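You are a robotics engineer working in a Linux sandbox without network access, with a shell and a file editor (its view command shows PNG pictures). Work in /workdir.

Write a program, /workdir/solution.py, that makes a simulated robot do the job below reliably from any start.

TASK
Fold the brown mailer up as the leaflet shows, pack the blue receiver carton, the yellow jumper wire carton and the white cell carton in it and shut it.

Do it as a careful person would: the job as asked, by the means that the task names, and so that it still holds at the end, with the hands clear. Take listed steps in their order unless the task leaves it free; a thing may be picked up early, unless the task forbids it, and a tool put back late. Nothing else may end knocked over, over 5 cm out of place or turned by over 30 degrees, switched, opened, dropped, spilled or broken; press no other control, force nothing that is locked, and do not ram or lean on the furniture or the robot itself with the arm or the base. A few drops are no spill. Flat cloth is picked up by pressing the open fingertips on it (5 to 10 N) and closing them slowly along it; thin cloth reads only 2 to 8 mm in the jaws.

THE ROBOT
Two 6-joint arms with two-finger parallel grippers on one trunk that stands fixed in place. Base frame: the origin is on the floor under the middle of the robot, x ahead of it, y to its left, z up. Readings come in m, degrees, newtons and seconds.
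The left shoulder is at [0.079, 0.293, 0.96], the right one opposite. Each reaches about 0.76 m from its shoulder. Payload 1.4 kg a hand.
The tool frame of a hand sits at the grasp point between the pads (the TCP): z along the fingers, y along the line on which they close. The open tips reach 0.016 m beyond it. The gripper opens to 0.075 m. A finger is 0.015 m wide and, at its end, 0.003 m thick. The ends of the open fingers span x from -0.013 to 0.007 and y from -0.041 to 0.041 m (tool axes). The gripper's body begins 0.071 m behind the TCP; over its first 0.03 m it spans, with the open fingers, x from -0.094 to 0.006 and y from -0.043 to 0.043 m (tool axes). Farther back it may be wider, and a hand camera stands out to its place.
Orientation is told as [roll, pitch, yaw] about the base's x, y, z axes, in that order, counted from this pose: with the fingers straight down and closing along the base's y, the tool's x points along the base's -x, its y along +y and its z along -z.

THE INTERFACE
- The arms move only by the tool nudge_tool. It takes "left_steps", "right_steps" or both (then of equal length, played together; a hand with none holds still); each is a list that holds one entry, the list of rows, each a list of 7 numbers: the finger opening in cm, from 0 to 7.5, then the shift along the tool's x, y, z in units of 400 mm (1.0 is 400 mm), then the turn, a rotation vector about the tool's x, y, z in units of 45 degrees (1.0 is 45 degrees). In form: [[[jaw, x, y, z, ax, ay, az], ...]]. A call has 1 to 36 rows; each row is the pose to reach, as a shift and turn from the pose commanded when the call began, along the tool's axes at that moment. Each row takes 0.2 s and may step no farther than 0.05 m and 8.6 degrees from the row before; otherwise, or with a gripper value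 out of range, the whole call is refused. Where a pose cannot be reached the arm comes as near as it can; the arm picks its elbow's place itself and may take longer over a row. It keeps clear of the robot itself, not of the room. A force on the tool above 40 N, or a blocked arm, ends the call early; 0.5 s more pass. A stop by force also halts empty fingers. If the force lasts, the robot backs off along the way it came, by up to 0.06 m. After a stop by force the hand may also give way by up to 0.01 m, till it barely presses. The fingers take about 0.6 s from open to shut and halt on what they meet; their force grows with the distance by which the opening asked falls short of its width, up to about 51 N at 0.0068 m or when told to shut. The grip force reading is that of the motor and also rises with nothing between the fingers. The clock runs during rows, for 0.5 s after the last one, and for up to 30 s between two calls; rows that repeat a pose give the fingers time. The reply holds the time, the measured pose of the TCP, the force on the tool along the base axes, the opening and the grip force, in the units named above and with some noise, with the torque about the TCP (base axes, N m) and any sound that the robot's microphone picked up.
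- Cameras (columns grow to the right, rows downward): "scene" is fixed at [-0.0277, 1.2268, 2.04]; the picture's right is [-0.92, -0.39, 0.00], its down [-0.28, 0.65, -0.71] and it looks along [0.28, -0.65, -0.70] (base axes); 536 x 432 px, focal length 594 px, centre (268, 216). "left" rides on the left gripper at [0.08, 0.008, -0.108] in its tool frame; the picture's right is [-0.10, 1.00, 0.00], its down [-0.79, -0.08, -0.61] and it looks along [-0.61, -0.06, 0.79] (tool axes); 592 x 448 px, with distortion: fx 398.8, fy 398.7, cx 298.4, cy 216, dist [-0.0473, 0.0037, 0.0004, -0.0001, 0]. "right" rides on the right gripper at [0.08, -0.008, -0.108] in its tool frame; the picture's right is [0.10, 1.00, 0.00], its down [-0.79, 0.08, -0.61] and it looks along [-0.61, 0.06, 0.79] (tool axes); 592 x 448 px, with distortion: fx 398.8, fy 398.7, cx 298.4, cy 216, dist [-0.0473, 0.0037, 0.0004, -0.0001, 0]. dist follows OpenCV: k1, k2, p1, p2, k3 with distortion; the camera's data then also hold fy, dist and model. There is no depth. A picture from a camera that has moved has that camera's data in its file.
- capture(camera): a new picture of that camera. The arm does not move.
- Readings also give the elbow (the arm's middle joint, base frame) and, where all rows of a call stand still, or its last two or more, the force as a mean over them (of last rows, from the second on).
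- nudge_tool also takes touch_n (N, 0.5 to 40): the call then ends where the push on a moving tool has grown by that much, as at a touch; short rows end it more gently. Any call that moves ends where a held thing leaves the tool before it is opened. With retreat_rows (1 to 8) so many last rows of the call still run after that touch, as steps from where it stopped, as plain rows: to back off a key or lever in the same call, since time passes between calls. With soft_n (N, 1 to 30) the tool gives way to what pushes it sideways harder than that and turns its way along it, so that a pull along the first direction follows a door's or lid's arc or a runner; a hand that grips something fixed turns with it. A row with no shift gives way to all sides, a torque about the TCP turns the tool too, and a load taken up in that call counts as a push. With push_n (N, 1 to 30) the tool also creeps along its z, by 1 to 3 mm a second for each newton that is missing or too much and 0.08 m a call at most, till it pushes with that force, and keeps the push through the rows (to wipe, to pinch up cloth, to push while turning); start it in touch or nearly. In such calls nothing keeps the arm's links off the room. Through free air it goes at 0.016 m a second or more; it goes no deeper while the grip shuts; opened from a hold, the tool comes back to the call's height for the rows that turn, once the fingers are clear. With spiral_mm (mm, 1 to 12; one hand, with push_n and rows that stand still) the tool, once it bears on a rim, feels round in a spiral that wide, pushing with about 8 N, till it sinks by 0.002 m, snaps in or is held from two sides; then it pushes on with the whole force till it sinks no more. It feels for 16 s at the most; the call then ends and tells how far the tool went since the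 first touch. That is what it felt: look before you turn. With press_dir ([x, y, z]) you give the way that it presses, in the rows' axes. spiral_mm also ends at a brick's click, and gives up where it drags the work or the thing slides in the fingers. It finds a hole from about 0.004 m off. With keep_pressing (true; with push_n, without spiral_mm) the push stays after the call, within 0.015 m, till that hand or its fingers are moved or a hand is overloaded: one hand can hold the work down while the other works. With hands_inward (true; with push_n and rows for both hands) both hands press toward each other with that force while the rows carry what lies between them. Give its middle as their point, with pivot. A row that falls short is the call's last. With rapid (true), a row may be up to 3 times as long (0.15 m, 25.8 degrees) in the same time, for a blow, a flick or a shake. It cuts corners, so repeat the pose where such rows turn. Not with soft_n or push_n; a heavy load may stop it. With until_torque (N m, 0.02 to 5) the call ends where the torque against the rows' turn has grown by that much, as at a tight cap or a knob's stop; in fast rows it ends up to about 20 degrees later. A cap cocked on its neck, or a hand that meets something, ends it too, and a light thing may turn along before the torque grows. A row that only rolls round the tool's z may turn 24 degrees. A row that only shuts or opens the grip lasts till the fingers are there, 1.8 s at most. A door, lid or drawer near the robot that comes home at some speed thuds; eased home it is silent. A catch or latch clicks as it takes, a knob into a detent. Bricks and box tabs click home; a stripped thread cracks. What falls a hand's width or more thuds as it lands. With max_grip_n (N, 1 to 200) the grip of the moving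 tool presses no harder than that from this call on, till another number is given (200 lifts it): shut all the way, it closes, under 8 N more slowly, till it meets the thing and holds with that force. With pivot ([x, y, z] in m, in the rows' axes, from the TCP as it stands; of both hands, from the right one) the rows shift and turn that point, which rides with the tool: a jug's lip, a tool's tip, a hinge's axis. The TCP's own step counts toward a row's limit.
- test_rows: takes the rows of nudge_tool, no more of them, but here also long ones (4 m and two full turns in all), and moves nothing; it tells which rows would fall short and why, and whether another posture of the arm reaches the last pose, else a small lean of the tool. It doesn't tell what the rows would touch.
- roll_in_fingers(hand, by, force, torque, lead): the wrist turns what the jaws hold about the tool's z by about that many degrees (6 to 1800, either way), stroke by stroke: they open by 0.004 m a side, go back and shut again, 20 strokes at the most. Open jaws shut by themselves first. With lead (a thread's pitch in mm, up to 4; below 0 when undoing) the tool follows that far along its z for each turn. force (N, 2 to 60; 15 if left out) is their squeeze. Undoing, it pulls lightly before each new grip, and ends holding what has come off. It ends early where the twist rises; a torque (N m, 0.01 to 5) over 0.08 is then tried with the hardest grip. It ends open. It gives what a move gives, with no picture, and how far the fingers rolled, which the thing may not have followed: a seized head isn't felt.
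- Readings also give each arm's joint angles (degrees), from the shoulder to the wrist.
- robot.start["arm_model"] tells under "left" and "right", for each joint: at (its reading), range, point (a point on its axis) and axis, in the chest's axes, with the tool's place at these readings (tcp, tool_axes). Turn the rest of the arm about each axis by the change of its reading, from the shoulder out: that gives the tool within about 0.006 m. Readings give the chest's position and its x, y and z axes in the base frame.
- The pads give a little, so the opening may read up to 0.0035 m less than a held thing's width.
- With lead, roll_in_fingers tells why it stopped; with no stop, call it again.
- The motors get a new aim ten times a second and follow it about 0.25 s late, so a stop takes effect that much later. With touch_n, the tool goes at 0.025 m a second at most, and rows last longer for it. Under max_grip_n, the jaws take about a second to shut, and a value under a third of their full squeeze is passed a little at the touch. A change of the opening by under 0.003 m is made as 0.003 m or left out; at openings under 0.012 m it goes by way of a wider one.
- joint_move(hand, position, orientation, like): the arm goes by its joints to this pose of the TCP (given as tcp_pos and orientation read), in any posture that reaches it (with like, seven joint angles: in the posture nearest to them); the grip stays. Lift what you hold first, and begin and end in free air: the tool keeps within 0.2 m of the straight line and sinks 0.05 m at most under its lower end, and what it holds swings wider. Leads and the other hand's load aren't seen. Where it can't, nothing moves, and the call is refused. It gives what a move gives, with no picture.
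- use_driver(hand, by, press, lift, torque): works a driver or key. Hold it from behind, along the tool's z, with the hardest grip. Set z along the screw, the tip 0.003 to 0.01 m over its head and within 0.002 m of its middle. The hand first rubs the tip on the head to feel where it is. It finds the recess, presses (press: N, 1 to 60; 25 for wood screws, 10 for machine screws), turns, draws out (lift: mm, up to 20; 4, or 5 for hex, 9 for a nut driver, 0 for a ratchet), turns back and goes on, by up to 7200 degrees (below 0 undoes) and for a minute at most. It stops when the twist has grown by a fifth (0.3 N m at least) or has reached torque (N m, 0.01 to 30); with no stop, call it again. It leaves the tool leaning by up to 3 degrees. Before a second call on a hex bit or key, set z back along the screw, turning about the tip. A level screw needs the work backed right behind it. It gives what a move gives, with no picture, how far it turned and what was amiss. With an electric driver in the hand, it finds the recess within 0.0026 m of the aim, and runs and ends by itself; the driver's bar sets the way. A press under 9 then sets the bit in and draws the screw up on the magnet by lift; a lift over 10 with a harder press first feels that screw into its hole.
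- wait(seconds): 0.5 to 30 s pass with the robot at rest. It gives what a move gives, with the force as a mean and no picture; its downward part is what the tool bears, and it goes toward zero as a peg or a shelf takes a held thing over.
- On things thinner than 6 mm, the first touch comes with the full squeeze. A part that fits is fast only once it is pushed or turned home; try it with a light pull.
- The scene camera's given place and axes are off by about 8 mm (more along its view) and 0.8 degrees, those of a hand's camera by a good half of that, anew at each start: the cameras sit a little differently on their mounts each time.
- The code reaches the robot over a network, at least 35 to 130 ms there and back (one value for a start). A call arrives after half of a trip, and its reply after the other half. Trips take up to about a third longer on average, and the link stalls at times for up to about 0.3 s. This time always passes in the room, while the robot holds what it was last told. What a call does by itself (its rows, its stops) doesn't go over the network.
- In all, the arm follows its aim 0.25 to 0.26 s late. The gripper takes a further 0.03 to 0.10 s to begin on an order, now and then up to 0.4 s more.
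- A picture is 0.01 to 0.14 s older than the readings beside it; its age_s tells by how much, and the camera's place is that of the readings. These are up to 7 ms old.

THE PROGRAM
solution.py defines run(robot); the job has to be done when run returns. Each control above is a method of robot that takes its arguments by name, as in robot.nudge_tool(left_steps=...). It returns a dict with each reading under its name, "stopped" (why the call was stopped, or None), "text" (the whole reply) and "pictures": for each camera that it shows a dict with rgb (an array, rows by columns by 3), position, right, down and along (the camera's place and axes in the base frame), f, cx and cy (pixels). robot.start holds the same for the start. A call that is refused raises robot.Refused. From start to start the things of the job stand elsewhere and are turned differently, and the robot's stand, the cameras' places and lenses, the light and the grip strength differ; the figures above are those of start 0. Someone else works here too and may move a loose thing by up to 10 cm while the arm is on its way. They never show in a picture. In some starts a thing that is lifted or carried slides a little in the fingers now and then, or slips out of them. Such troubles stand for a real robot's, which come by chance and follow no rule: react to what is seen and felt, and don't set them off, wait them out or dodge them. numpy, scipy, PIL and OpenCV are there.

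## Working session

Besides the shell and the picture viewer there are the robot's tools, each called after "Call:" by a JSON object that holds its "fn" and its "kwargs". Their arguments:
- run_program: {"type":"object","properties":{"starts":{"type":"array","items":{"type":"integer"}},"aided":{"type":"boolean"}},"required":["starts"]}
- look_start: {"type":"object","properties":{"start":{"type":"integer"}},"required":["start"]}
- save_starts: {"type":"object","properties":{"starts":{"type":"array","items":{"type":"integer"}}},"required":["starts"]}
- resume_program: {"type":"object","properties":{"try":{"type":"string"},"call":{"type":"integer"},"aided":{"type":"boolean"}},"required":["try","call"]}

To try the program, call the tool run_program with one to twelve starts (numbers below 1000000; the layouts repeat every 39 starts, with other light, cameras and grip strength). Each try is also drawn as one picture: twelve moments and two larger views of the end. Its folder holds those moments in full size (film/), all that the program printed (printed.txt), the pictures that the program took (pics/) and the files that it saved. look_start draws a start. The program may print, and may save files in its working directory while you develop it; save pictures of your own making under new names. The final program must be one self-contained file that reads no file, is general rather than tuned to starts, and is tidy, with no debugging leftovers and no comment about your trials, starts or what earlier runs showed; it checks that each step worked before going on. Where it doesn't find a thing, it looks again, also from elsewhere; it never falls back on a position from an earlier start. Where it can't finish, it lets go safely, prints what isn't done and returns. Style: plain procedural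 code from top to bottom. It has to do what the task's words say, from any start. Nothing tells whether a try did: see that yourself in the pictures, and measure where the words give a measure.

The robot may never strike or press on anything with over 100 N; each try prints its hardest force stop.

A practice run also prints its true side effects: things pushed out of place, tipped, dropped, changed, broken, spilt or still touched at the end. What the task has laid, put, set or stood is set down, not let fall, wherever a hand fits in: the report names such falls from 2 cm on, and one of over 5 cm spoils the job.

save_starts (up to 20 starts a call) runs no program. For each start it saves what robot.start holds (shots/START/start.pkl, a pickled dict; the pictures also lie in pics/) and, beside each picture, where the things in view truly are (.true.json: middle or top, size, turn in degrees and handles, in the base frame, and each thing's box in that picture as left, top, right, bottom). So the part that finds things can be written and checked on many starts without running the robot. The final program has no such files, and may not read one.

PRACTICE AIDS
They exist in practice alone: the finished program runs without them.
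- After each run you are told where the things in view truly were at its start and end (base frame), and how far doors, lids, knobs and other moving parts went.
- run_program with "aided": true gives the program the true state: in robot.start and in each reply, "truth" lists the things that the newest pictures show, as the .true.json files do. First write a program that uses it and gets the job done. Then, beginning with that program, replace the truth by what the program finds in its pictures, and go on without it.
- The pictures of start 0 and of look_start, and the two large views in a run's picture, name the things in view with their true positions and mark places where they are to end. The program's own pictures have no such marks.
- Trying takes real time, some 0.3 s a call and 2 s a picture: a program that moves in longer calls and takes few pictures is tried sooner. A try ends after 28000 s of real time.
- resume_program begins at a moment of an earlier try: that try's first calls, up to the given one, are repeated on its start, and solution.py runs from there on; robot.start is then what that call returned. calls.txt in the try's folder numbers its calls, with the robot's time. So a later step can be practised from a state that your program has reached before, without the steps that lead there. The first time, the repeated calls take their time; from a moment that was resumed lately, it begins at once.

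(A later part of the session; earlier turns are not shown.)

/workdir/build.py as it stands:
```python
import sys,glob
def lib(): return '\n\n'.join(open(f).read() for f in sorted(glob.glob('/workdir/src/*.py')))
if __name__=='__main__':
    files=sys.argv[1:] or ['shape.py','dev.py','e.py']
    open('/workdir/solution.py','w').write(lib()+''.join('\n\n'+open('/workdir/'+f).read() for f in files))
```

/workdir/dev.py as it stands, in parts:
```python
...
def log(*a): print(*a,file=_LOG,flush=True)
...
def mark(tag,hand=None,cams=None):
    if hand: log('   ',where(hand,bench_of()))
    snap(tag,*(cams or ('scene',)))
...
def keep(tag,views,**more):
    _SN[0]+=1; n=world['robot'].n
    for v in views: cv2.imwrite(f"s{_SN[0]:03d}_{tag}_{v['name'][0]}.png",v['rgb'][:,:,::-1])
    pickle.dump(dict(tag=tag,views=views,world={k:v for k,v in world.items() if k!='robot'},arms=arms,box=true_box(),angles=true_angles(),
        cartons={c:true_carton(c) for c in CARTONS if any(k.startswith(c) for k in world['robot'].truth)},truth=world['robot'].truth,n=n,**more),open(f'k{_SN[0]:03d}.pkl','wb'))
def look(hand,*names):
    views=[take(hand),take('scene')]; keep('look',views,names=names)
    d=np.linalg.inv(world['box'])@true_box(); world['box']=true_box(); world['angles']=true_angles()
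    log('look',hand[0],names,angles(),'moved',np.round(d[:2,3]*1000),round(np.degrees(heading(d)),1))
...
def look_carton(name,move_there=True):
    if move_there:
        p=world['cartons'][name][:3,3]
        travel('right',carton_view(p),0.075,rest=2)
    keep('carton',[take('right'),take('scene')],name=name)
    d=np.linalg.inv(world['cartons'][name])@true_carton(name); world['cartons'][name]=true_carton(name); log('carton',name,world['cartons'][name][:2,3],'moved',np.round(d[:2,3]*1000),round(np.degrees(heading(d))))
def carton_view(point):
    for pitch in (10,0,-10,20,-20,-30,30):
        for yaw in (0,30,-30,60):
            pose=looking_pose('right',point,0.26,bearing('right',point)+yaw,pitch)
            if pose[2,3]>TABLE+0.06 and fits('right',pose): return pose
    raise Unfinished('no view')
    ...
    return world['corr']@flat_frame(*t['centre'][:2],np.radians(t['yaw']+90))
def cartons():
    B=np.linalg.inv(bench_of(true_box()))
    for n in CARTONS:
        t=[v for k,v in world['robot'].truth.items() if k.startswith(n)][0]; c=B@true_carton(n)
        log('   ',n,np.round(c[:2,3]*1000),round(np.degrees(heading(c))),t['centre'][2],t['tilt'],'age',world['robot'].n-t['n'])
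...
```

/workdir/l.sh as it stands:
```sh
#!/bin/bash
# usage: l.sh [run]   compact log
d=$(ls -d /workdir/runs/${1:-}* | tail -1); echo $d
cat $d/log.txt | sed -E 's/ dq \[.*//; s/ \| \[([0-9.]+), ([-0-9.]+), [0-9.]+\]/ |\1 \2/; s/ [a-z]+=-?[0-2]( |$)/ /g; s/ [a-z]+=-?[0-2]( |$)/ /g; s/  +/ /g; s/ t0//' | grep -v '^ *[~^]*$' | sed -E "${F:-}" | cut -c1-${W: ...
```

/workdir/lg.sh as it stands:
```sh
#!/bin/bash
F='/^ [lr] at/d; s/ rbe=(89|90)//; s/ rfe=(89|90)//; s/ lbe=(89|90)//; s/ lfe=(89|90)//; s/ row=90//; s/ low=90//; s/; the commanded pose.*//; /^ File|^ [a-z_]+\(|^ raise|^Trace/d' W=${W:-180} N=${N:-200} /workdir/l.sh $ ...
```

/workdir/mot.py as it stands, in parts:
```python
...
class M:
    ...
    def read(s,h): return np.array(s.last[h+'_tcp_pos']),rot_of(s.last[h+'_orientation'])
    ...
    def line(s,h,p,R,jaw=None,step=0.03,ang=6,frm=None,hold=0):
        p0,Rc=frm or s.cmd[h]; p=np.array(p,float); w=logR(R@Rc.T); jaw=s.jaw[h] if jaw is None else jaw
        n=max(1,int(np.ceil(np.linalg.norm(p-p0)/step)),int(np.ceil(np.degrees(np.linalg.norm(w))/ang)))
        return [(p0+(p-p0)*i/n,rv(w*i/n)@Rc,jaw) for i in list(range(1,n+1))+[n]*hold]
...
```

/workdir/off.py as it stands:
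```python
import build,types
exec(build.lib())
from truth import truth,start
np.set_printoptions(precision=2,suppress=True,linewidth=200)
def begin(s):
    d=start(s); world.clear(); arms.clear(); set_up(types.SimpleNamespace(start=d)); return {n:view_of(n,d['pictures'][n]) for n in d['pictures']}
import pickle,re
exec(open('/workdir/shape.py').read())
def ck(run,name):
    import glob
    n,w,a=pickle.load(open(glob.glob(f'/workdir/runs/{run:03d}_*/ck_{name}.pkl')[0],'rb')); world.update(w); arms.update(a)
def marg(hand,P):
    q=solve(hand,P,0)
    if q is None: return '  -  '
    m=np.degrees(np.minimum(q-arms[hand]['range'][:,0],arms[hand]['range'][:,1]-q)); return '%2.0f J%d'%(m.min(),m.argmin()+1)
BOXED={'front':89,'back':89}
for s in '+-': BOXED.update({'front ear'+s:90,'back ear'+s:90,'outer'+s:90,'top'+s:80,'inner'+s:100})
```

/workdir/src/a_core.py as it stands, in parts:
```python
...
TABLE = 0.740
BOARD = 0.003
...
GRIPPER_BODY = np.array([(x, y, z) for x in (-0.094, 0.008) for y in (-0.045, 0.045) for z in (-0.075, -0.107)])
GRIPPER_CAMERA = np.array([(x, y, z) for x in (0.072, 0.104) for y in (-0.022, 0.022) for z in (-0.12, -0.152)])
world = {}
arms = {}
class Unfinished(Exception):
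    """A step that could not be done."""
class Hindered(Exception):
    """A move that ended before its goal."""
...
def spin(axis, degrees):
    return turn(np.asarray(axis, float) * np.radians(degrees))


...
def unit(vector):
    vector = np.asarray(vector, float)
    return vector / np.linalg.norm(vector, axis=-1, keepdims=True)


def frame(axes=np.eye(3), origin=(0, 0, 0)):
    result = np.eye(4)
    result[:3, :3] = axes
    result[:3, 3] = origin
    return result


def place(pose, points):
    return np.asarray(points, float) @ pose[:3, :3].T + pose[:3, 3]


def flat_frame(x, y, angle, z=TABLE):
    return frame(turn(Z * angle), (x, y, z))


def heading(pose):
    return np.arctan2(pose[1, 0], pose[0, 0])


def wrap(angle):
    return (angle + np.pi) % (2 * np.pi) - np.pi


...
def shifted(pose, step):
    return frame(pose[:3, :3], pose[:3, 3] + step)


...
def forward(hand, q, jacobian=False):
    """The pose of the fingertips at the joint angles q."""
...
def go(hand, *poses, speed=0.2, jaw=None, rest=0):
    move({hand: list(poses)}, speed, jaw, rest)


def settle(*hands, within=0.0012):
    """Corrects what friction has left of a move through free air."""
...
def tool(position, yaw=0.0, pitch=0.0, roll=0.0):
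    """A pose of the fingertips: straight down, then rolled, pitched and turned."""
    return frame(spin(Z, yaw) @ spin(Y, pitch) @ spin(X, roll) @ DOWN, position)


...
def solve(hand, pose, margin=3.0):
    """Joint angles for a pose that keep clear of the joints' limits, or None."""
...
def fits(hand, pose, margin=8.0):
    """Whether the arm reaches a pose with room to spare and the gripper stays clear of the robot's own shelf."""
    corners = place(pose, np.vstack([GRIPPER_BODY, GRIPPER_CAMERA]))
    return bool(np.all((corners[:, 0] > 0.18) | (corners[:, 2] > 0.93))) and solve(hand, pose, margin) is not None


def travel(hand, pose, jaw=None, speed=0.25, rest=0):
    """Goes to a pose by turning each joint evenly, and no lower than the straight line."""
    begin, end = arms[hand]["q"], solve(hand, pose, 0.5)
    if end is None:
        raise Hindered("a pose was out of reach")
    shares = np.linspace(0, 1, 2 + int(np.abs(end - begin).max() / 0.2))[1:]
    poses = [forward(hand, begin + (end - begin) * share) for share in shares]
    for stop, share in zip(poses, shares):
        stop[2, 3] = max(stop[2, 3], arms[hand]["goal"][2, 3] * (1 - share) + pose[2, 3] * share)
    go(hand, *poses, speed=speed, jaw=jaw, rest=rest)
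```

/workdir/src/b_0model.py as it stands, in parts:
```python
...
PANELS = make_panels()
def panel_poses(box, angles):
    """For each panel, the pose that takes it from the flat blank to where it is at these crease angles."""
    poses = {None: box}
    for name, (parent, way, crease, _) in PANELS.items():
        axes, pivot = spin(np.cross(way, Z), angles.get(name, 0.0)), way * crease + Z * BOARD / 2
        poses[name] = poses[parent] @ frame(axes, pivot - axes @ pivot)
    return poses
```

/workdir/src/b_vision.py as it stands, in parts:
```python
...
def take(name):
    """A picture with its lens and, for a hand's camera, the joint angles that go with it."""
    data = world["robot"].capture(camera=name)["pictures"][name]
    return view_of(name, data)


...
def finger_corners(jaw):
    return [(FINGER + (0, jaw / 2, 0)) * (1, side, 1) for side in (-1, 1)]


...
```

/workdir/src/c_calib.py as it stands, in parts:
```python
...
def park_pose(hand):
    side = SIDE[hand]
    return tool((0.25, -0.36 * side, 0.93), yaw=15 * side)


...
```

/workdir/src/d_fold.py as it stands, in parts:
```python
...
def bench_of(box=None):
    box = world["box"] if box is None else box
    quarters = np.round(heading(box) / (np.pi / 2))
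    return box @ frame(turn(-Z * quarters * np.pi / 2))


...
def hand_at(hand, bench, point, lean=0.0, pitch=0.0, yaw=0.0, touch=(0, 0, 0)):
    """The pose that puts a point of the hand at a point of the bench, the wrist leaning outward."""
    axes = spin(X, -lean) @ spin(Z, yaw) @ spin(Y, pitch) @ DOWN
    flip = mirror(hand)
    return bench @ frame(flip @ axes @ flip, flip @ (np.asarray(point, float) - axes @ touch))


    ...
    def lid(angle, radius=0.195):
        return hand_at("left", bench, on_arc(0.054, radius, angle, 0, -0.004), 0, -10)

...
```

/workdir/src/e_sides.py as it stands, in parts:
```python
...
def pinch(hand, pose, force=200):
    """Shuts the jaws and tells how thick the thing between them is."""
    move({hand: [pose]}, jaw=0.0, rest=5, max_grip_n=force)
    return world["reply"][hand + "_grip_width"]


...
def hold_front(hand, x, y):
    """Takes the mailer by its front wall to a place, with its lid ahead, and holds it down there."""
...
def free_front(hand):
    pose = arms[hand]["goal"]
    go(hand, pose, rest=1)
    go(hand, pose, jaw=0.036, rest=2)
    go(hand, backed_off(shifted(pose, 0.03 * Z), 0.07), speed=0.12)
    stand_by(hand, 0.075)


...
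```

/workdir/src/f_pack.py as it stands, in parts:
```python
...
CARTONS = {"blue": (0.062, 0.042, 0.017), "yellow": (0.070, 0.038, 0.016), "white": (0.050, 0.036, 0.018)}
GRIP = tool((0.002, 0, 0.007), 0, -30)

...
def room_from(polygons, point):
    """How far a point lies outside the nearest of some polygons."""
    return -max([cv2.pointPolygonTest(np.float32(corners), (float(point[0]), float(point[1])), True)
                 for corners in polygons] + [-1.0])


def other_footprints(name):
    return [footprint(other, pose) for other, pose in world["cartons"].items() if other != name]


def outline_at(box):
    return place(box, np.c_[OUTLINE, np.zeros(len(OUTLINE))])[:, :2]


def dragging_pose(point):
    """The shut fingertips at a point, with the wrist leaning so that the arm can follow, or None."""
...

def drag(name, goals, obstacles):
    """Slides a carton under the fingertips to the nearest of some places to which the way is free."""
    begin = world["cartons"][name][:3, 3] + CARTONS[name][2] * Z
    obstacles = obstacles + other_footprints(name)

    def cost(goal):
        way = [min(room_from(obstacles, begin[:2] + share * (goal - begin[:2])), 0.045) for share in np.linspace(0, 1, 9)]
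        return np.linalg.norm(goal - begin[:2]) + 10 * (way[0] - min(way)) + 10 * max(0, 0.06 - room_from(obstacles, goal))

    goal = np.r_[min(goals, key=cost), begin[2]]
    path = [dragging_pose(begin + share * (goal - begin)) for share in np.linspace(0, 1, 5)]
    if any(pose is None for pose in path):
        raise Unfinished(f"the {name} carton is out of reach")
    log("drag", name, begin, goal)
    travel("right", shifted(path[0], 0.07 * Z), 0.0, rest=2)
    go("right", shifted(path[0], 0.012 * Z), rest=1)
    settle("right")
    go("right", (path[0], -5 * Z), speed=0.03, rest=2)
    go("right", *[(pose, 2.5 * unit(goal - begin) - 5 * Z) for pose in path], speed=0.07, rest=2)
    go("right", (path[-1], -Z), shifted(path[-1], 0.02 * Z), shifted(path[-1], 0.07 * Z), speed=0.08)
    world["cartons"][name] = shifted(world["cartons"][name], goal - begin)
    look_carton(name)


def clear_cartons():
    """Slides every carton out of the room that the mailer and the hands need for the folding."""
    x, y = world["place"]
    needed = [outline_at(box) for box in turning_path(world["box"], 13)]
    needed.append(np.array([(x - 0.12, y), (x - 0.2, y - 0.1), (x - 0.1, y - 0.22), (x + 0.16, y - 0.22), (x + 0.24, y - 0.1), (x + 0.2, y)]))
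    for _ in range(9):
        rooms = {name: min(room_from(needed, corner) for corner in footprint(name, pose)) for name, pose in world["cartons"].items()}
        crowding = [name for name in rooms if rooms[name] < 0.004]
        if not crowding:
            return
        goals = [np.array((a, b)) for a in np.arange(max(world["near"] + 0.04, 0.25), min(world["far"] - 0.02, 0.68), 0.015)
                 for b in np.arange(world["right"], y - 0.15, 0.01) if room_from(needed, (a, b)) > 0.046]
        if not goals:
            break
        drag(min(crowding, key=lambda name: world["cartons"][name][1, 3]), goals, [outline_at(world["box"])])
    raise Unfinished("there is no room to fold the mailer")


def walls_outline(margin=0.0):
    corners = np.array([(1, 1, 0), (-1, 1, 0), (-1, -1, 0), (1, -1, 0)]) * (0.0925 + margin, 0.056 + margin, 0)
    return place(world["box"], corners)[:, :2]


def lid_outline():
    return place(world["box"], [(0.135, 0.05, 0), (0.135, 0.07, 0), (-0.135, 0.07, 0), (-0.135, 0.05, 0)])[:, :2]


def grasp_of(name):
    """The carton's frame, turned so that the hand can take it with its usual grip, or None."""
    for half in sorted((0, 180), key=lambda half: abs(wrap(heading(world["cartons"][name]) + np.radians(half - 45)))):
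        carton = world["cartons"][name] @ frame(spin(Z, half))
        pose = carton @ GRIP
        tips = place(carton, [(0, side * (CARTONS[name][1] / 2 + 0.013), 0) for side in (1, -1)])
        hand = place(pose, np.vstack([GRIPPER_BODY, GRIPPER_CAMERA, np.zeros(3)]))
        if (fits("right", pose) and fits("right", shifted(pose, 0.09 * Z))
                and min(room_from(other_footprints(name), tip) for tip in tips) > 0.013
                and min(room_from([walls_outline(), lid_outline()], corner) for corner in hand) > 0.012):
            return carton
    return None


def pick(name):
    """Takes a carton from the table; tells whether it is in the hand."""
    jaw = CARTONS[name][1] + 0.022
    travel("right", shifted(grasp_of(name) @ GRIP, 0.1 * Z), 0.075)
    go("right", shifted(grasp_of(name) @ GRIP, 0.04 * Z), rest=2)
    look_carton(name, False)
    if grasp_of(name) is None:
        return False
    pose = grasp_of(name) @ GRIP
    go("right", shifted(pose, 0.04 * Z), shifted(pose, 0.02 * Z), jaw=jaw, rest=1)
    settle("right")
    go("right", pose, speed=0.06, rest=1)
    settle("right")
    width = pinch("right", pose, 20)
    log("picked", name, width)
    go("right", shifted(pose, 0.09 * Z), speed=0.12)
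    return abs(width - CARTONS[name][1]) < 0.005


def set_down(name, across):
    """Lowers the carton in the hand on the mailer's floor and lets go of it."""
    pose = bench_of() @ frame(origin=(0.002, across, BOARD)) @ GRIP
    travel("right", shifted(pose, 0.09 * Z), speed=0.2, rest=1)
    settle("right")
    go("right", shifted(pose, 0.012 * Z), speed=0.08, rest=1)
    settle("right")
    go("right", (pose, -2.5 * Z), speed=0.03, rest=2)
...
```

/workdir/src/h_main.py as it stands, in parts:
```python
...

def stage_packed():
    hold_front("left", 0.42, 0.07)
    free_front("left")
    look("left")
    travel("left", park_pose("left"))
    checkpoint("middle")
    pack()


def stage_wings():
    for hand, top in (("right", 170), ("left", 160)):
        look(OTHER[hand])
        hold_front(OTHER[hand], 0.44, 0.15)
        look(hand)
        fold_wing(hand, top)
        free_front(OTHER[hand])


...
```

```bash
cd /workdir && cat src/b_vision.py src/c_calib.py
```

```text
# ----------------------------------------------------------------- cameras

def take(name):
    """A picture with its lens and, for a hand's camera, the joint angles that go with it."""
    data = world["robot"].capture(camera=name)["pictures"][name]
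    return view_of(name, data)


def view_of(name, data):
    axes = Rotation.from_matrix(np.array([data["right"], data["down"], data["along"]]).T).as_matrix()
    view = {"name": name, "rgb": np.asarray(data["rgb"]), "pose": frame(axes, data["position"]),
            "focal": np.array([data["f"], data.get("fy", data["f"])]),
            "centre": np.array([data["cx"], data["cy"]]) - 0.5,
            "lens": np.array(data.get("dist", np.zeros(5)), float)}
    if name in HANDS:
        arm = arms[name]
        view["q"] = inverse(name, view["pose"] @ np.linalg.inv(camera_mount(name)), read_joints(name))[0]
        view["jaw"] = world["reply"][name + "_grip_width"]
        view["pose"] = forward(name, view["q"] + arm["offset"]) @ arm["mount"]
    elif "scene" in world:
        view["pose"] = world["scene"]
    view["free"] = free_pixels(view)
    return view


def project(view, points, pose=None):
    pose = view["pose"] if pose is None else pose
    local = (np.asarray(points) - pose[:3, 3]) @ pose[:3, :3]
    depth = np.maximum(local[..., 2], 1e-3)
    x, y = local[..., 0] / depth, local[..., 1] / depth
    square = np.minimum(x * x + y * y, 2.0)
    k1, k2, p1, p2, k3 = view["lens"]
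    gain = 1 + square * (k1 + square * (k2 + square * k3))
    bent = np.stack([x * gain + 2 * p1 * x * y + p2 * (square + 2 * x * x),
                     y * gain + 2 * p2 * x * y + p1 * (square + 2 * y * y)], -1)
    return bent * view["focal"] + view["centre"]


def sample(image, pixels, outside=np.nan, order=1):
    return map_coordinates(image, [pixels[..., 1], pixels[..., 0]], order=order, cval=outside)


FINGER = np.array([(0.0065, 0.0, 0.0), (0.0065, 0.0025, 0.0), (-0.006, 0.0, 0.0), (-0.006, 0.0025, 0.0),
                   (0.0065, 0.0, -0.075), (0.0065, 0.027, -0.072), (-0.075, 0.0, -0.062), (-0.075, 0.027, -0.062)])


def finger_corners(jaw):
    return [(FINGER + (0, jaw / 2, 0)) * (1, side, 1) for side in (-1, 1)]


def free_pixels(view):
    """Zero where the camera's own gripper may be in the picture."""
    free = np.ones(view["rgb"].shape[:2], np.uint8)
    if view["name"] in HANDS:
        arm = arms[view["name"]]
        body = [(x, y, -0.072) for x in (0.004, -0.09) for y in (-0.06, 0.06)] + [(0.004, y, -0.1) for y in (-0.06, 0.06)]
        for corners in finger_corners(view["jaw"]) + [np.array(body)]:
            pixels = project(view, corners, arm["mount"]).clip(-2000, 2000)
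            cv2.fillConvexPoly(free, cv2.convexHull(pixels.round().astype(np.int32)), 0)
        width = 7 if arm.get("calibrated") else 41
        free = cv2.erode(free, cv2.getStructuringElement(cv2.MORPH_ELLIPSE, (width, width)))
    return free


def top_view(view, image, xs, ys, z, pose=np.eye(4)):
    """An image as seen on a level grid; NaN where the camera doesn't see the grid."""
    gx, gy = np.meshgrid(xs, ys)
    pixels = project(view, place(pose, np.stack([gx, gy, np.full_like(gx, z)], -1)))
    return np.where(sample(view["free"], pixels, 0, 0) > 0, sample(image, pixels), np.nan)


def warmth(view, blur=0.8):
    """Log of red over blue: about 0.45 on card and 0 on the table."""
    rgb = cv2.GaussianBlur(view["rgb"].astype(np.float32), (0, 0), blur) + 4
    return np.log(rgb[..., 0] / rgb[..., 2])


def card_votes(view):
    """+1 where the picture has the card's colour, -1 on plain grey, 0 where it can't tell."""
    rgb = cv2.GaussianBlur(view["rgb"].astype(np.float32), (0, 0), 1.0) + 4
    warm, red = np.log(rgb[..., 0] / rgb[..., 2]), np.log(rgb[..., 0] / rgb[..., 1])
    lit = rgb[..., 1] > 0.45 * np.percentile(rgb[..., 1], 80)
    card = (warm > 0.2) & (warm < 0.7) & (red > 0) & (red < 0.27)
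    return np.where(lit, np.where(card, 1.0, -1.0), 0.0).astype(np.float32)


# --------------------------------------------------------------- the blank
# Its frame: the middle of the base's underside, x to the right wall, y to the lid.

HALF_OUTLINE = np.array([
    (10, -116.6), (87.3, -116.6), (87.3, -114.8), (111, -113.5), (135.6, -100), (135.6, -61), (132, -58),
    (90, -58), (90, -55.5), (153.9, -55.5), (153.9, -52.3), (220.3, -48.3), (220.3, 48.3), (153.9, 52.3),
    (153.9, 55.5), (90, 55.5), (90, 58), (132, 58), (135.6, 61), (135.6, 100), (111, 113.5), (87.3, 114.8),
    (80, 118), (90, 120), (101, 125.5), (111, 133), (122, 146), (133, 164), (133, 196), (81, 215.5),
    (81, 222), (76, 222), (76, 265), (71, 277), (60, 281.5), (0, 281.5)]) / 1000
OUTLINE = np.vstack([HALF_OUTLINE, HALF_OUTLINE[::-1] * (-1, 1)])
SLOT = np.array([(82, 17), (82, 39), (86.5, 39), (86.5, 17)]) / 1000


def outline_marks():
    """Points along the blank's cut edges and slots, with their outward directions."""
    edges = list(zip(HALF_OUTLINE, HALF_OUTLINE[1:]))
    for slot in (SLOT, SLOT[::-1] * (1, -1)):
        edges += list(zip(slot, np.roll(slot, -1, 0)))
    points, outward = [], []
    for a, b in edges:
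        length = np.linalg.norm(b - a)
        if length < 0.008 or 0.055 < abs(a[1]) < 0.059 and a[1] == b[1]:
            continue
        for along in np.arange(0.003, length - 0.0029, 0.005):
            for side in (1, -1):
                points.append(np.r_[(a + (b - a) * along / length) * (side, 1), BOARD])
                outward.append(np.array([(b[1] - a[1]) * side, a[0] - b[0], 0]) / length)
    return np.array(points), np.array(outward)


def search_blank(views):
    """The flat blank's rough pose and how well it fits, by matching its shape to the card's colour."""
    cell = 0.005
    xs, ys = np.arange(-0.15, 1.0, cell), np.arange(-0.5, 0.8, cell)
    votes = sum(np.nan_to_num(top_view(v, card_votes(v), xs, ys, TABLE + BOARD)) for v in views)
    votes = np.clip(votes, -1, 1).astype(np.float32)
    half, best = 64, (-1, None)
    for angle in np.radians(np.arange(0, 360, 3)):
        shape = np.zeros((2 * half + 1,) * 2, np.uint8)
        corners = OUTLINE @ turn(Z * angle)[:2, :2].T / cell + half
        cv2.fillPoly(shape, [(corners * 16).round().astype(np.int32)], 1, shift=4)
        rim = cv2.dilate(shape, np.ones((9, 9), np.uint8)) - shape
        pattern = (0.5 * shape / shape.sum() - 0.5 * rim / rim.sum()).astype(np.float32)
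        _, score, _, (i, j) = cv2.minMaxLoc(cv2.matchTemplate(votes, pattern, cv2.TM_CCORR))
        if score > best[0]:
            best = (score, flat_frame(xs[i + half], ys[j + half], angle))
    return best[1], best[0]


def find_edges(view, image, points, outward, reach, least, pose=None):
    """Seeks a fall of the image across each mark; gives the marks found, their pixels and directions."""
    pixels = project(view, points, pose)
    along = project(view, points + np.cross(Z, outward) * 1e-3, pose) - pixels
    across = unit(along[:, ::-1] * (1, -1) + 1e-9)
    across *= np.sign(((project(view, points + outward * 1e-3, pose) - pixels) * across).sum(1))[:, None]
    steps = np.arange(-reach - 1, reach + 1.01, 0.25)
    line = pixels[:, None] + steps[:, None] * across[:, None]
    profile = sample(image, line)
    fall = np.nan_to_num(profile[:, :-8] - profile[:, 8:]) * sample(view["free"], line[:, 4:-4], 0, 0)
    index = fall.argmax(1)
    found = (fall.max(1) > least) & (index > 0) & (index < fall.shape[1] - 1)
    found &= sample(view["free"], pixels, 0, 0) > 0
    return found, (pixels + steps[4:-4][index][:, None] * across)[found], across[found]


def nudged(pose, change):
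    return frame(turn(change[:3]) @ pose[:3, :3], pose[:3, 3] + change[3:])


def fit_camera(view, blank, reaches=(30, 18, 10, 5, 3, 2)):
    """Fits the camera's pose to the blank's edges; keeps the edges found in the view."""
    rgb = cv2.GaussianBlur(view["rgb"].astype(np.float32), (0, 0), 0.8)
    image = rgb[..., 0] - rgb[..., 2]
    marks, outward = outline_marks()
    points, outward = place(blank, marks), outward @ blank[:3, :3].T
    pose = view["pose"]
    for reach in reaches:
        found, pixels, across = find_edges(view, image, points, outward, reach, 12, pose)
        if found.sum() < 30:
            return False

        def misses(change):
            now = nudged(pose, change)
            prior = np.r_[turn_of(now[:3, :3] @ view["pose"][:3, :3].T) / 0.03, (now - view["pose"])[:3, 3] / 0.008]
            return np.r_[((project(view, points[found], now) - pixels) * across).sum(1), prior * reach / 4]

        fit = least_squares(misses, np.zeros(6), loss="cauchy", f_scale=max(0.5, reach / 4))
        pose = nudged(pose, fit.x)
    good = np.abs(fit.fun[:-6]) < 1.2
    view.update(fitted=pose, marks=marks[found][good], pixels=pixels[good], across=across[good])
    seen = sample(view["free"], project(view, points, pose), 0, 0).sum()
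    return good.sum() > max(40, 0.55 * seen)


def fingertip_pixels(views):
    """Where the two open fingers end in a hand's pictures."""
    grey = np.percentile([view["rgb"].astype(np.float32).mean(2) for view in views], 70, axis=0)
    mount = camera_mount(views[0]["name"])
    tips = []
    for corners in finger_corners(views[0]["jaw"]):
        u, v = project(views[0], corners[0], mount).round().astype(int)
        patch = cv2.resize(grey[v - 35:v + 55, u - 45:u + 45], None, fx=4, fy=4, interpolation=cv2.INTER_CUBIC)
        dark = patch < (np.percentile(patch[240:], 10) + np.median(patch[:80])) / 2
        _, labels, stats, _ = cv2.connectedComponentsWithStats(dark.astype(np.uint8))
        rows, columns = np.nonzero(labels == 1 + stats[1:, cv2.CC_STAT_AREA].argmax())
        end = np.argsort(rows, kind="stable")[:600]
        tips.append((np.array([columns[end].mean(), rows[end].mean()]) + 0.5) / 4 - 0.5 + (u - 45, v - 35))
    return np.array(tips)
# ------------------------------------------------------------- calibration

def park_pose(hand):
    side = SIDE[hand]
    return tool((0.25, -0.36 * side, 0.93), yaw=15 * side)


def looking_pose(hand, target, distance, yaw, pitch, roll=0.0):
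    """A pose from which the hand's camera has the target in the clear part of its picture."""
    camera = tool((0, 0, 0), yaw, pitch, roll) @ arms[hand]["mount"]
    sight = camera[:3, :3] @ unit([0, -0.2, 1])
    return tool(target - distance * sight - camera[:3, 3], yaw, pitch, roll)


def survey(hand, blank):
    """Pictures of the flat blank from varied postures."""
    arm = arms[hand]
    target = place(blank, (0, 0.03, BOARD))
    views = []
    for yaw, pitch, roll, distance in ((0, 5, 0, 0.36), (-55, 0, 15, 0.26), (-25, -15, -15, 0.30),
                                       (10, 20, 0, 0.24), (30, -10, 15, 0.32), (65, 5, -10, 0.26)):
        for share in (1.0, 0.7, 0.4, 0.0):
            pose = looking_pose(hand, target, distance, bearing(hand, target) + share * yaw,
                                share * pitch - 12 * (1 - share), share * roll)
            if pose[2, 3] > TABLE + 0.05 and reachable(hand, [pose]) and fits(hand, pose, 3):
                before = arm["q"]
                go(hand, pose, speed=0.2, jaw=0.075, rest=3)
                arm["lags"].append((np.sign(arm["lead"]) * (np.abs(arm["lead"]) > 0.9 * arm["friction"]),
                                    inverse(hand, arm["sent"], arm["q"])[0] - read_joints(hand)))
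                view = take(hand)
                if fit_camera(view, blank):
                    views.append(view)
                break
    return views


def learn_friction(hand):
    """Friction and sag of each joint, from how far it stayed behind its commands."""
    arm = arms[hand]
    ways, lags = np.array(arm["lags"]).transpose(1, 2, 0)
    for joint, (way, lag) in enumerate(zip(ways, lags)):
        terms = np.vstack([np.c_[way, np.ones(len(way))][way != 0], np.eye(2)])
        values = np.r_[lag[way != 0], arm["friction"][joint], arm["sag"][joint]]
        arm["friction"][joint], arm["sag"][joint] = np.linalg.lstsq(terms, values, rcond=None)[0]


def calibrate(views, blank):
    """Finds the joints' zero errors, the cameras' mounts and the blank's pose from pictures of it."""
    hands = [hand for hand in HANDS if any(view["name"] == hand for view in views)]
    own = {hand: [view for view in views if view["name"] == hand] for hand in hands}
    tips = {hand: fingertip_pixels(own[hand]) for hand in hands}
    tip_marks = np.array([(0.0047, side * (0.0375 + 0.0012), 0) for side in (-1, 1)])
    middle = np.array([0, 0.03, BOARD])

    def unpack(values):
        parts = dict(zip(hands, values[3:].reshape(-1, 12)))
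        moved = flat_frame(blank[0, 3] + values[0], blank[1, 3] + values[1], heading(blank) + values[2])
        return moved, {hand: (part[:6], nudged(camera_mount(hand), part[6:]), part) for hand, part in parts.items()}

    def misses(values):
        moved, parts = unpack(values)
        result = []
        for hand, (offset, mount, part) in parts.items():
            result += [part[:6] / 0.025, part[6:9] / 0.006, part[9:] / 0.003,
                       (project(own[hand][0], tip_marks, mount) - tips[hand]).ravel() / 0.5]
            for view in own[hand]:
                error = np.linalg.inv(moved) @ forward(hand, view["q"] + offset) @ mount @ view["sees"]
                result += [(place(error, middle) - middle) / 0.0008, turn_of(error[:3, :3]) / 0.005]
        return np.concatenate(result)

    for view in views:
        view.setdefault("sees", np.linalg.inv(view["fitted"]) @ blank)
    fit = least_squares(misses, np.zeros(3 + 12 * len(hands)), loss="soft_l1", f_scale=2.0, x_scale=0.01)
    moved, parts = unpack(fit.x)
    for hand, (offset, mount, _) in parts.items():
        arm = arms[hand]
        arm["q"] = arm["q"] - arm["offset"] + offset
        arm.update(offset=offset, mount=mount, calibrated=True, goal=forward(hand, arm["q"]))
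    world["calibration"] = np.sqrt(np.mean(fit.fun ** 2))
    return moved


def find_mailer():
    """Finds the flat blank and calibrates both arms and all cameras on it."""
    for hand in HANDS:
        synchronise(hand)
    move({hand: [park_pose(hand)] for hand in HANDS}, 0.2, 0.075, 2)
    scene = take("scene")
    blank, score = search_blank([scene] + [take(hand) for hand in HANDS])
    views = []
    for hand in HANDS:
        views += survey(hand, blank)
        travel(hand, park_pose(hand))
        learn_friction(hand)
    world.update(box=calibrate(views, blank), angles={})
    log("found", score, len(views), world["calibration"], world["box"][:2, 3], np.degrees(heading(world["box"])))
```

```bash
cd /workdir && python3 - <<'E'
import re
p='src/a_core.py'; s=open(p).read()
i=s.index('def travel(')
s=s[:i]+'''def joint_path(hand, begin, pose):
    """Poses from the joint angles begin to a pose, each joint turning evenly, no lower than the straight line."""
    end = solve(hand, pose, 0.5)
    if end is None:
        raise Hindered("a pose was out of reach")
    shares = np.linspace(0, 1, 2 + int(np.abs(end - begin).max() / 0.1))[1:]
    poses = [forward(hand, begin + (end - begin) * share) for share in shares]
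    for stop, share in zip(poses, shares):
        stop[2, 3] = max(stop[2, 3], forward(hand, begin)[2, 3] * (1 - share) + pose[2, 3] * share)
    return poses


def travel(hand, pose, jaw=None, speed=0.25, rest=0):
    go(hand, *joint_path(hand, arms[hand]["q"], pose), speed=speed, jaw=jaw, rest=rest)
'''
open(p,'w').write(s)
p='src/f_pack.py'; s=open(p).read()
s=s.replace("GRIP = tool((0.002, 0, 0.007), 0, -30)","GRIP = tool((0.002, 0, 0.007), 0, -33)\nPACKING_PLACE = np.array([0.42, 0.07])")
i=s.index('def drag(name'); j=s.index('def clear_cartons')
s=s[:i]+'''def room_for(pose, jaw):
    """How far the hand's hull in this pose stays from the mailer."""
    corners = np.vstack([GRIPPER_BODY, GRIPPER_CAMERA, *finger_corners(jaw)])
    points = place(pose, (corners[:, None] * 2 + corners).reshape(-1, 3) / 3)
    poses, rooms = panel_poses(world["box"], world["angles"]), []
    for name, (_, _, _, outline) in PANELS.items():
        local = place(np.linalg.inv(poses[name]), points)
        rooms.append(np.linalg.norm(local - np.clip(local, (*outline.min(0), 0), (*outline.max(0), BOARD)), axis=1).min())
    return min(rooms)


def travel_round(pose, jaw=None, rest=0):
    """Takes the right hand to a pose, by a detour where the mailer stands in its way."""
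    x, y = world["box"][:2, 3]
    near, far = (tool((x + ahead, max(y - 0.23, -0.2), TABLE + 0.13), 10, pitch) for ahead, pitch in ((-0.07, -15), (0.13, -30)))
    ways = []
    for stops in ([], [near], [far], [near, far], [far, near]):
        begin, path = arms["right"]["q"], []
        for stop in stops + [pose]:
            path += joint_path("right", begin, stop)
            begin = solve("right", stop, 0.5)
        ways.append((min(room_for(step, arms["right"]["jaw"] if jaw is None else jaw) for step in path), path))
        if ways[-1][0] > min(0.025, room_for(pose, 0.075) - 0.002):
            break
    log("way", [round(way[0], 3) for way in ways])
    go("right", *max(ways, key=lambda way: way[0])[1], speed=0.22, jaw=jaw, rest=rest)


def drag_path(name, goals, obstacles):
    """Poses that slide a carton to the nearest of some places to which the way is free."""
    begin = world["cartons"][name][:3, 3] + CARTONS[name][2] * Z
    obstacles = obstacles + other_footprints(name)

    def cost(goal):
        way = [min(room_from(obstacles, begin[:2] + share * (goal - begin[:2])), 0.045) for share in np.linspace(0, 1, 9)]
        return np.linalg.norm(goal - begin[:2]) + 10 * (way[0] - min(way)) + 10 * max(0, 0.06 - room_from(obstacles, goal))

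    goal = np.r_[min(goals, key=cost), begin[2]]
    path = [dragging_pose(begin + share * (goal - begin)) for share in np.linspace(0, 1, 5)]
    if any(pose is None for pose in path):
        raise Unfinished(f"the {name} carton is out of reach")
    return path


def drag(name, path):
    """Slides a carton under the shut fingertips."""
    step = (path[-1] - path[0])[:3, 3]
    log("drag", name, path[0][:3, 3], path[-1][:3, 3])
    travel_round(shifted(path[0], 0.07 * Z), 0.0, rest=2)
    go("right", shifted(path[0], 0.012 * Z), rest=1)
    settle("right")
    go("right", (path[0], -5 * Z), speed=0.03, rest=2)
    go("right", *[(pose, 2.5 * unit(step) - 5 * Z) for pose in path], speed=0.07, rest=2)
    go("right", (path[-1], -Z), shifted(path[-1], 0.02 * Z), shifted(path[-1], 0.07 * Z), speed=0.08)
    world["cartons"][name] = shifted(world["cartons"][name], step)
    look_carton(name)


'''+s[j:]
s=s.replace('''        drag(min(crowding, key=lambda name: world["cartons"][name][1, 3]), goals, [outline_at(world["box"])])''',
'''        name = min(crowding, key=lambda name: world["cartons"][name][1, 3])
        drag(name, drag_path(name, goals, [outline_at(world["box"])]))''')
i=s.index('def lid_outline')
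s=s[:i]+'''def grasp_of(name):
    """The carton's frame, turned so that the hand can take it with its usual grip, or None."""
    for half in sorted((0, 180), key=lambda half: abs(wrap(heading(world["cartons"][name]) + np.radians(half - 45)))):
        carton = world["cartons"][name] @ frame(spin(Z, half))
        poses = [shifted(carton @ GRIP, height * Z) for height in (0, 0.045, 0.09)]
        tips = place(carton, [(0, side * (CARTONS[name][1] / 2 + 0.013), 0) for side in (1, -1)])
        if (min(room_from(other_footprints(name), tip) for tip in tips) > 0.013
                and all(fits("right", pose) and room_for(pose, 0.075) > 0.012 for pose in poses)):
            return carton
    return None


def pick(name):
    """Takes a carton from the table; tells whether it is in the hand."""
    jaw = CARTONS[name][1] + 0.022
    travel_round(shifted(grasp_of(name) @ GRIP, 0.09 * Z), 0.075)
    go("right", shifted(grasp_of(name) @ GRIP, 0.04 * Z), rest=2)
    look_carton(name, False)
    if grasp_of(name) is None:
        return False
    pose = grasp_of(name) @ GRIP
    go("right", shifted(pose, 0.04 * Z), shifted(pose, 0.02 * Z), jaw=jaw, rest=1)
    settle("right")
    go("right", pose, speed=0.06, rest=1)
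    settle("right")
    width = pinch("right", pose, 20)
    log("picked", name, width)
    go("right", shifted(pose, 0.085 * Z), speed=0.12)
    return abs(width - CARTONS[name][1]) < 0.005


def in_mailer(across, up):
    """The grip of a carton over the mailer's floor; higher up it keeps away from the lid."""
    return bench_of() @ frame(origin=(np.interp(up, (0.012, 0.07, 0.09), (0.003, -0.008, -0.035)), across, BOARD + up)) @ GRIP


def set_down(name, across):
    """Lowers the carton in the hand on the mailer's floor and lets go of it."""
    travel_round(in_mailer(across, 0.09), rest=1)
    go("right", in_mailer(across, 0.075), speed=0.08, rest=1)
    settle("right")
    go("right", in_mailer(across, 0.012), speed=0.08, rest=1)
    settle("right")
    go("right", (in_mailer(across, 0), -2.5 * Z), speed=0.03, rest=2)
    mark("down", "right", ("left",))
    go("right", in_mailer(across, 0), jaw=CARTONS[name][1] + 0.006, rest=3)
    go("right", *[in_mailer(across, up) for up in (0.02, 0.07, 0.09)], speed=0.1)
    del world["cartons"][name]


def spread(width):
    """Opens the fingers between the first two cartons to make room for the third."""
    go("right", in_mailer(0, 0.09), jaw=0.0, rest=1)
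    go("right", in_mailer(0, 0.07), in_mailer(0, 0.02), speed=0.1, rest=1)
    settle("right")
    go("right", in_mailer(0, 0), speed=0.05, rest=1)
    for jaw in np.linspace(0.012, width, 5):
        go("right", in_mailer(0, 0), jaw=jaw, rest=1)
    go("right", in_mailer(0, 0), jaw=0.035, rest=1)
    go("right", *[in_mailer(0, up) for up in (0.02, 0.07, 0.09)], speed=0.1)


def move_mailer(x, y):
    """Has the left hand carry the open mailer to a place, unless it stands there."""
    if np.linalg.norm(world["box"][:2, 3] - (x, y)) > 0.015 or abs(heading(world["box"]) + np.pi / 2) > 0.12:
        travel_round(park_pose("right"))
        hold_front("left", x, y)
        free_front("left")
        look("left")


def fetch():
    """Gets one of the cartons that are left into the hand, sliding it within reach first if need be."""
    handy = PACKING_PLACE + (-0.02, -0.195)
    for _ in range(8):
        move_mailer(*PACKING_PLACE)
        name = min(world["cartons"], key=lambda name: (grasp_of(name) is None, np.linalg.norm(world["cartons"][name][:2, 3] - handy)))
        if grasp_of(name) is None:
            goals = [handy + (a, b) for a in np.linspace(-0.04, 0.04, 5) for b in np.linspace(-0.035, 0.02, 4)]
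            path = drag_path(name, goals, [walls_outline()])
            if min(room_for(shifted(pose, up * Z), 0.0) for pose in path for up in (0, 0.07)) < 0.015:
                move_mailer(*PACKING_PLACE + (0, 0.14))
            drag(name, path)
        elif pick(name):
            return name
    raise Unfinished("a carton can't be picked up")


def pack():
    for across in (0.028, -0.028, 0.0):
        if not across:
            spread(CARTONS[next(iter(world["cartons"]))][1] + 0.015)
            mark("spread", None, ("left",)); cartons()
        set_down(fetch(), across)
        look("left"); cartons()
    travel_round(park_pose("right"), 0.075)
'''
open(p,'w').write(s)
p='src/h_main.py'; s=open(p).read()
i=s.index('def stage_packed'); j=s.index('def stage_wings')
s=s[:i]+'def stage_packed():\n    pack()\n\n\n'+s[j:]
open(p,'w').write(s)
p='dev.py'; s=open(p).read()
s=s.replace("travel('right',carton_view(p),0.075,rest=2)\n    keep('carton'","travel_round(carton_view(p),0.075,rest=2)\n    keep('carton'")
s=s.replace("and fits('right',pose): return pose","and fits('right',pose) and room_for(pose,0.075)>0.02: return pose")
open(p,'w').write(s)
E
cat > o1.py <<'E'
from off import *
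ck(76,'middle')
box=world['box']; ang=world['angles']
left=hand_at('left',flat_frame(*PACKING_PLACE,0),(-0.08,0.2,0.19),12,-17,-45)
for a in (0.028,-0.028):
  for h in (0.09,0.075,0.06,0.03,0.012,0): print(a,h,fits('right',in_mailer(a,h)),near('right',in_mailer(a,h),0.046,box,ang,0.02,left))
print(room_for(in_mailer(0.028,0.09),0.075))
E
python3 o1.py
```

```text
0.028 0.09 True  ARMS 22 body/m5
0.028 0.075 True  ARMS 33 f-/m5
0.028 0.06 True tuck:19(f-72) ARMS 41 f-/m5
0.028 0.03 True lid:13(f-72) wing-:14(f+72)
0.028 0.012 True base:15(f--0) front:19(f-68) lid:10(f-72) front ear-:16(f+60) wing-:10(f+72) outer-:18(f+64) top-:12(f+64) inner-:12(f+64) table:18(f-)
0.028 0 True base:3(f--0) front:13(body83) lid:9(f-72) front ear-:10(f+72) wing-:10(f+72) outer-:13(f+72) top-:8(f+72) inner-:7(f+72) table:6(f-)
-0.028 0.09 True 
-0.028 0.075 True 
-0.028 0.06 True tuck:19(f-72)
-0.028 0.03 True lid:13(f-72) wing+:14(f-72)
-0.028 0.012 True base:15(f--0) front:19(f-68) lid:10(f-72) front ear+:16(f-60) wing+:10(f-72) outer+:18(f-64) top+:12(f-64) inner+:12(f-64) table:18(f-)
-0.028 0 True base:3(f--0) front:13(body83) lid:9(f-72) front ear+:10(f-72) wing+:10(f-72) outer+:13(f-72) top+:8(f-72) inner+:6(f-72) table:6(f-)
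0.03463837545003431
```

```bash
cd /workdir && python3 - <<'E'
p='src/f_pack.py'; s=open(p).read()
s=s.replace('''        look("left")

''','''        look("left")
        travel("left", park_pose("left"))

''',1)
s=s.replace('''        look("left"); cartons()
''','''        keep("inside", [take("right")]); cartons()
''').replace('("left",))','("right",))')
open(p,'w').write(s)
p='dev.py'; s=open(p).read()
s=s.replace("def cartons():\n","def cartons():\n    take('scene')\n")
open(p,'w').write(s)
E
echo "def run(robot): stages(robot,75,'left')" > e.py; python3 build.py
```

```text
(no output)
```

Call:
{"fn": "resume_program", "kwargs": {"try": "075_start2", "call": 408, "aided": true}}

```text
start 2: the program ran to its end; ended at 1361 s after 291 calls; force stops 0; side effects: none; picture: runs/077_start2/film.png
truly, at the start (base frame, m): brown mailer middle [0.432, 0.118, 0.741], turned -93.0 degrees; blue receiver carton middle [0.301, -0.089, 0.748], turned 82.0 degrees; brown mailer inside top [0.436, 0.118, 0.743], turned -93.0 degrees; yellow jumper wire carton middle [0.376, -0.183, 0.748], turned 23.0 degrees; white cell carton middle [0.542, -0.108, 0.749], turned 130.0 degrees; brown mailer front wall middle [0.347, 0.122, 0.741], turned to 0.0 degrees (shut 90.0, open 0.0); brown mailer right inner wall middle [0.423, -0.073, 0.741], turned to 0.0 degrees (shut 90.0, open 0.0); brown mailer left front ear middle [0.354, 0.233, 0.741], turned to -0.0 degrees (shut 90.0, open 0.0); brown mailer right front ear middle [0.343, 0.011, 0.741], turned to -0.0 degrees (shut 90.0, open 0.0); brown mailer right wall top middle [0.424, -0.039, 0.741], turned to 0.0 degrees (shut 90.0, open 0.0); brown mailer left outer wall middle [0.438,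 0.24, 0.741], turned to -0.0 degrees (shut 90.0, open 0.0); brown mailer right outer wall middle [0.426, -0.004, 0.741], turned to -0.0 degrees (shut 90.0, open 0.0); brown mailer left wall top middle [0.44, 0.275, 0.741], turned to 0.0 degrees (shut 90.0, open 0.0); brown mailer back wall middle [0.518, 0.114, 0.741], turned to -0.0 degrees (shut 90.0, open 0.0); brown mailer left inner wall middle [0.442, 0.309, 0.741], turned to 0.0 degrees (shut 90.0, open 0.0); brown mailer right back ear middle [0.511, 0.003, 0.741], turned to 0.0 degrees (shut 90.0, open 0.0)
truly, at the end (base frame, m): brown mailer left wall top middle [0.449, 0.236, 0.805], turned to 89.3 degrees (shut 90.0, open 0.0); brown mailer left outer wall middle [0.449, 0.24, 0.773], turned to 89.6 degrees (shut 90.0, open 0.0); brown mailer left lid wing middle [0.451, 0.228, 0.779], turned to 90.4 degrees (shut 90.0, open 0.0); brown mailer front wall middle [0.398, 0.147, 0.773], turned to 89.4 degrees (shut 90.0, open 0.0); brown mailer tuck flap middle [0.401, 0.147, 0.772], turned to 88.2 degrees (shut 90.0, open 0.0); brown mailer lid middle [0.453, 0.149, 0.802], turned to 91.4 degrees (shut 90.0, open 0.0); brown mailer back wall middle [0.506, 0.15, 0.773], turned to 91.0 degrees (shut 90.0, open 0.0); brown mailer right wall top middle [0.455, 0.061, 0.805], turned to 85.4 degrees (shut 90.0, open 0.0); brown mailer right inner wall middle [0.455, 0.065, 0.774], turned to 93.9 degrees (shut 90.0, open 0.0); brown mailer right outer wall middle [0.456, 0.058, 0.773], turned to 89.6 degrees (shut 90.0, open 0.0); top left desk drawer middle [0.001, -0.456, 0.618], slid to 0.0 (shut 0.0, open 0.33)
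truly, parts that move: brown mailer front wall turns from 90 (shut) to 0 (open) degrees: 0 at the start, 0 to 91.2 on the way, 89.4 at the end; brown mailer right inner wall turns from 90 (shut) to 0 (open) degrees: 0 at the start, 0 to 94.2 on the way, 93.9 at the end; brown mailer left front ear turns from 90 (shut) to 0 (open) degrees: -0 at the start, -0 to 89.5 on the way, 89.5 at the end; brown mailer right front ear turns from 90 (shut) to 0 (open) degrees: -0 at the start, -0 to 89.5 on the way, 89.5 at the end; brown mailer right wall top turns from 90 (shut) to 0 (open) degrees: 0 at the start, 0 to 85.4 on the way, 85.4 at the end; brown mailer left outer wall turns from 90 (shut) to 0 (open) degrees: -0 at the start, -0 to 90.4 on the way, 89.6 at the end; brown mailer right outer wall turns from 90 (shut) to 0 (open) degrees: -0 at the start, -0 to 90.4 on the way, 89.6 at the end; brown mailer left wall top turns from 90 (shut) to 0 (open) degrees: 0 at the start, 0 to 89.6 on the way, 89.3 at the end
```

```bash
cd /workdir && ./lg.sh | cut -c1-170
```

```text
/workdir/runs/077_start2
way [np.float64(0.153)]
front 0.0027
look l () bw=89 fw=90 liw=90 lwt=90 riw=94 rwt=85 |0.431 0.065 -91.0 moved [-1. 6.] 0.8
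way [np.float64(0.09)]
carton yellow [ 0.3775 -0.1777] moved [0. 0.] 0
picked yellow 0.0372
way [np.float64(0.002), np.float64(0.026)]
down bw=89 fw=90 liw=90 lwt=90 riw=94 rwt=85 |0.431 0.065 -91.0
 blue [-119. -206.] 169 0.748 0 age 0
 yellow [ 5. 26.] 3 0.751 0 age 0
 white [ 127. -210.] -144 0.749 0 age 0
way [np.float64(0.0), np.float64(0.018), np.float64(0.0), np.float64(0.026)]
carton white [ 0.5555 -0.1371] moved [0. 0.] 0
picked white 0.0354
way [np.float64(0.0), np.float64(0.035)]
down bw=89 fw=90 liw=90 lwt=90 riw=94 rwt=85 |0.431 0.065 -91.0
 blue [-119. -206.] 169 0.748 0 age 0
 yellow [ 5. 26.] 3 0.751 0 age 0
 white [ -2. -31.] -179 0.752 0 age 0
spread bw=89 fw=90 liw=90 lwt=90 riw=94 rwt=85 |0.431 0.065 -91.0
 blue [-119. -206.] 169 0.748 0 age 0
 yellow [ 8. 56.] -6 0.751 0 age 0
 white [ 1. -51.] -175 0.752 0 age 0
drag blue [ 0.3104 -0.1365 0.757 ] [ 0.36 -0.1417 0.757 ]
way [np.float64(0.027)]
way [np.float64(0.05)]
carton blue [ 0.3595 -0.1392] moved [ 1. -2.] 5
way [np.float64(0.066)]
carton blue [ 0.3595 -0.1392] moved [0. 0.] 0
picked blue 0.0411
way [np.float64(0.035)]
down bw=89 fw=90 liw=90 lwt=90 riw=94 rwt=85 |0.431 0.065 -91.0
 blue [-2. -2.] -178 0.751 0 age 0
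 yellow [ 8. 56.] -6 0.751 0 age 0
 white [ 1. -51.] -175 0.752 0 age 0
way [np.float64(0.013), np.float64(0.033)]
CK packed 541
look l () bw=89 fw=90 liw=90 lwt=90 riw=94 rwt=85 |0.431 0.065 -91.0 moved [ 0. -0.] -0.0
front 0.0024
look r () bw=90 fw=90 liw=90 lwt=90 riw=94 rwt=85 |0.444 0.144 -91.0 moved [-1. -3.] 0.3
flap bw=89 fw=90 lwt=89 ld=-3 riw=94 rlwg=154 rwt=85 |0.445 0.144 -91.0
look r ('lid', 'wing+') bw=89 fw=89 liw=90 lwt=89 riw=94 rlwg=94 rwt=85 |0.445 0.144 -91.0 moved [-0. 1.] 0.2
look r () bw=89 fw=89 liw=90 lwt=89 riw=94 rlwg=94 rwt=85 |0.445 0.144 -91.0 moved [-0. 0.] 0.0
front 0.0024
look l () bw=89 fw=89 liw=90 lwt=89 riw=94 rlwg=93 rwt=85 |0.446 0.144 -91.0 moved [-1. -1.] 0.3
flap fw=89 liw=90 llwg=155 lwt=89 ld=-4 riw=94 rwt=85 |0.446 0.145 -91.0
look l ('lid', 'wing-') bw=89 fw=89 liw=90 llwg=93 lwt=89 riw=94 rlwg=93 rwt=85 |0.447 0.145 -91.0 moved [-1. 1.] 0.3
CK wings 625
look l () bw=89 fw=89 liw=90 llwg=93 lwt=89 riw=94 rlwg=93 rwt=85 |0.447 0.145 -91.0 moved [-0. 0.] 0.2
look r () bw=89 fw=89 liw=90 llwg=93 lwt=89 riw=94 rlwg=93 rwt=85 |0.447 0.145 -91.0 moved [ 0. -0.] 0.0
0.0021
tuck bw=89 fw=89 liw=90 llwg=93 lwt=89 ld=4 riw=94 rlwg=93 rwt=85 tf=90 |0.451 0.147 -88.0
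look r ('lid', 'tuck') bw=90 fw=89 liw=90 llwg=93 lwt=89 riw=94 rlwg=93 rwt=85 tf=46 |0.451 0.147 -88.0 moved [-2. 4.] 2.5
CK tuck 650
look r () bw=90 fw=89 liw=90 llwg=93 lwt=89 riw=94 rlwg=93 rwt=85 tf=46 |0.451 0.147 -88.0 moved [0. 0.] 0.1
look l ('lid', 'tuck') bw=90 fw=89 llwg=93 lwt=89 riw=94 rlwg=93 rwt=85 tf=46 |0.451 0.147 -88.0 moved [-1. 0.] -0.1
l38 bw=91 fw=90 llwg=93 lwt=89 ld=30 rbe=91 riw=94 rlwg=93 rwt=85 tf=116 |0.451 0.148 -88.0
l55 bw=91 fw=90 llwg=93 lwt=89 ld=49 rbe=91 riw=94 rlwg=93 rwt=85 tf=121 |0.452 0.148 -88.0
l59 bw=91 fw=90 llwg=93 lwt=89 ld=53 rbe=91 riw=94 rlwg=93 rwt=85 tf=122 |0.452 0.148 -88.0
l63 bw=91 fw=90 llwg=93 lwt=89 ld=60 rbe=91 riw=94 rlwg=93 rwt=85 tf=125 |0.452 0.148 -88.0
pressed fw=89 liw=90 llwg=90 lwt=89 ld=91 rbe=91 riw=94 rlwg=93 rwt=85 tf=88 |0.452 0.148 -88.0
look l ('lid',) bw=91 fw=89 liw=90 llwg=90 lwt=89 ld=91 riw=94 rlwg=93 rwt=85 tf=88 |0.452 0.149 -88.0 moved [-1. 1.] 0.3
CK shut 699
```

```bash
cd /workdir && sed -i 's/\[1\] + 0.015)$/[1] + 0.010)/' src/f_pack.py && sed -i 's/log("way", \[round(way\[0\], 3) for way in ways\])/log("way", np.array([way[0] for way in ways])) if len(ways) > 1 else 0/' src/f_pack.py && grep -n "0.010)" src/f_pack.py; echo "def run(robot): stages(robot)" > e.py; python3 build.py; cat lg.sh
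```

```text
213:            spread(CARTONS[next(iter(world["cartons"]))][1] + 0.010)
#!/bin/bash
F='/^ [lr] at/d; s/ rbe=(89|90)//; s/ rfe=(89|90)//; s/ lbe=(89|90)//; s/ lfe=(89|90)//; s/ row=90//; s/ low=90//; s/; the commanded pose.*//; /^ File|^ [a-z_]+\(|^ raise|^Trace/d' W=${W:-180} N=${N:-200} /workdir/l.sh $1
```

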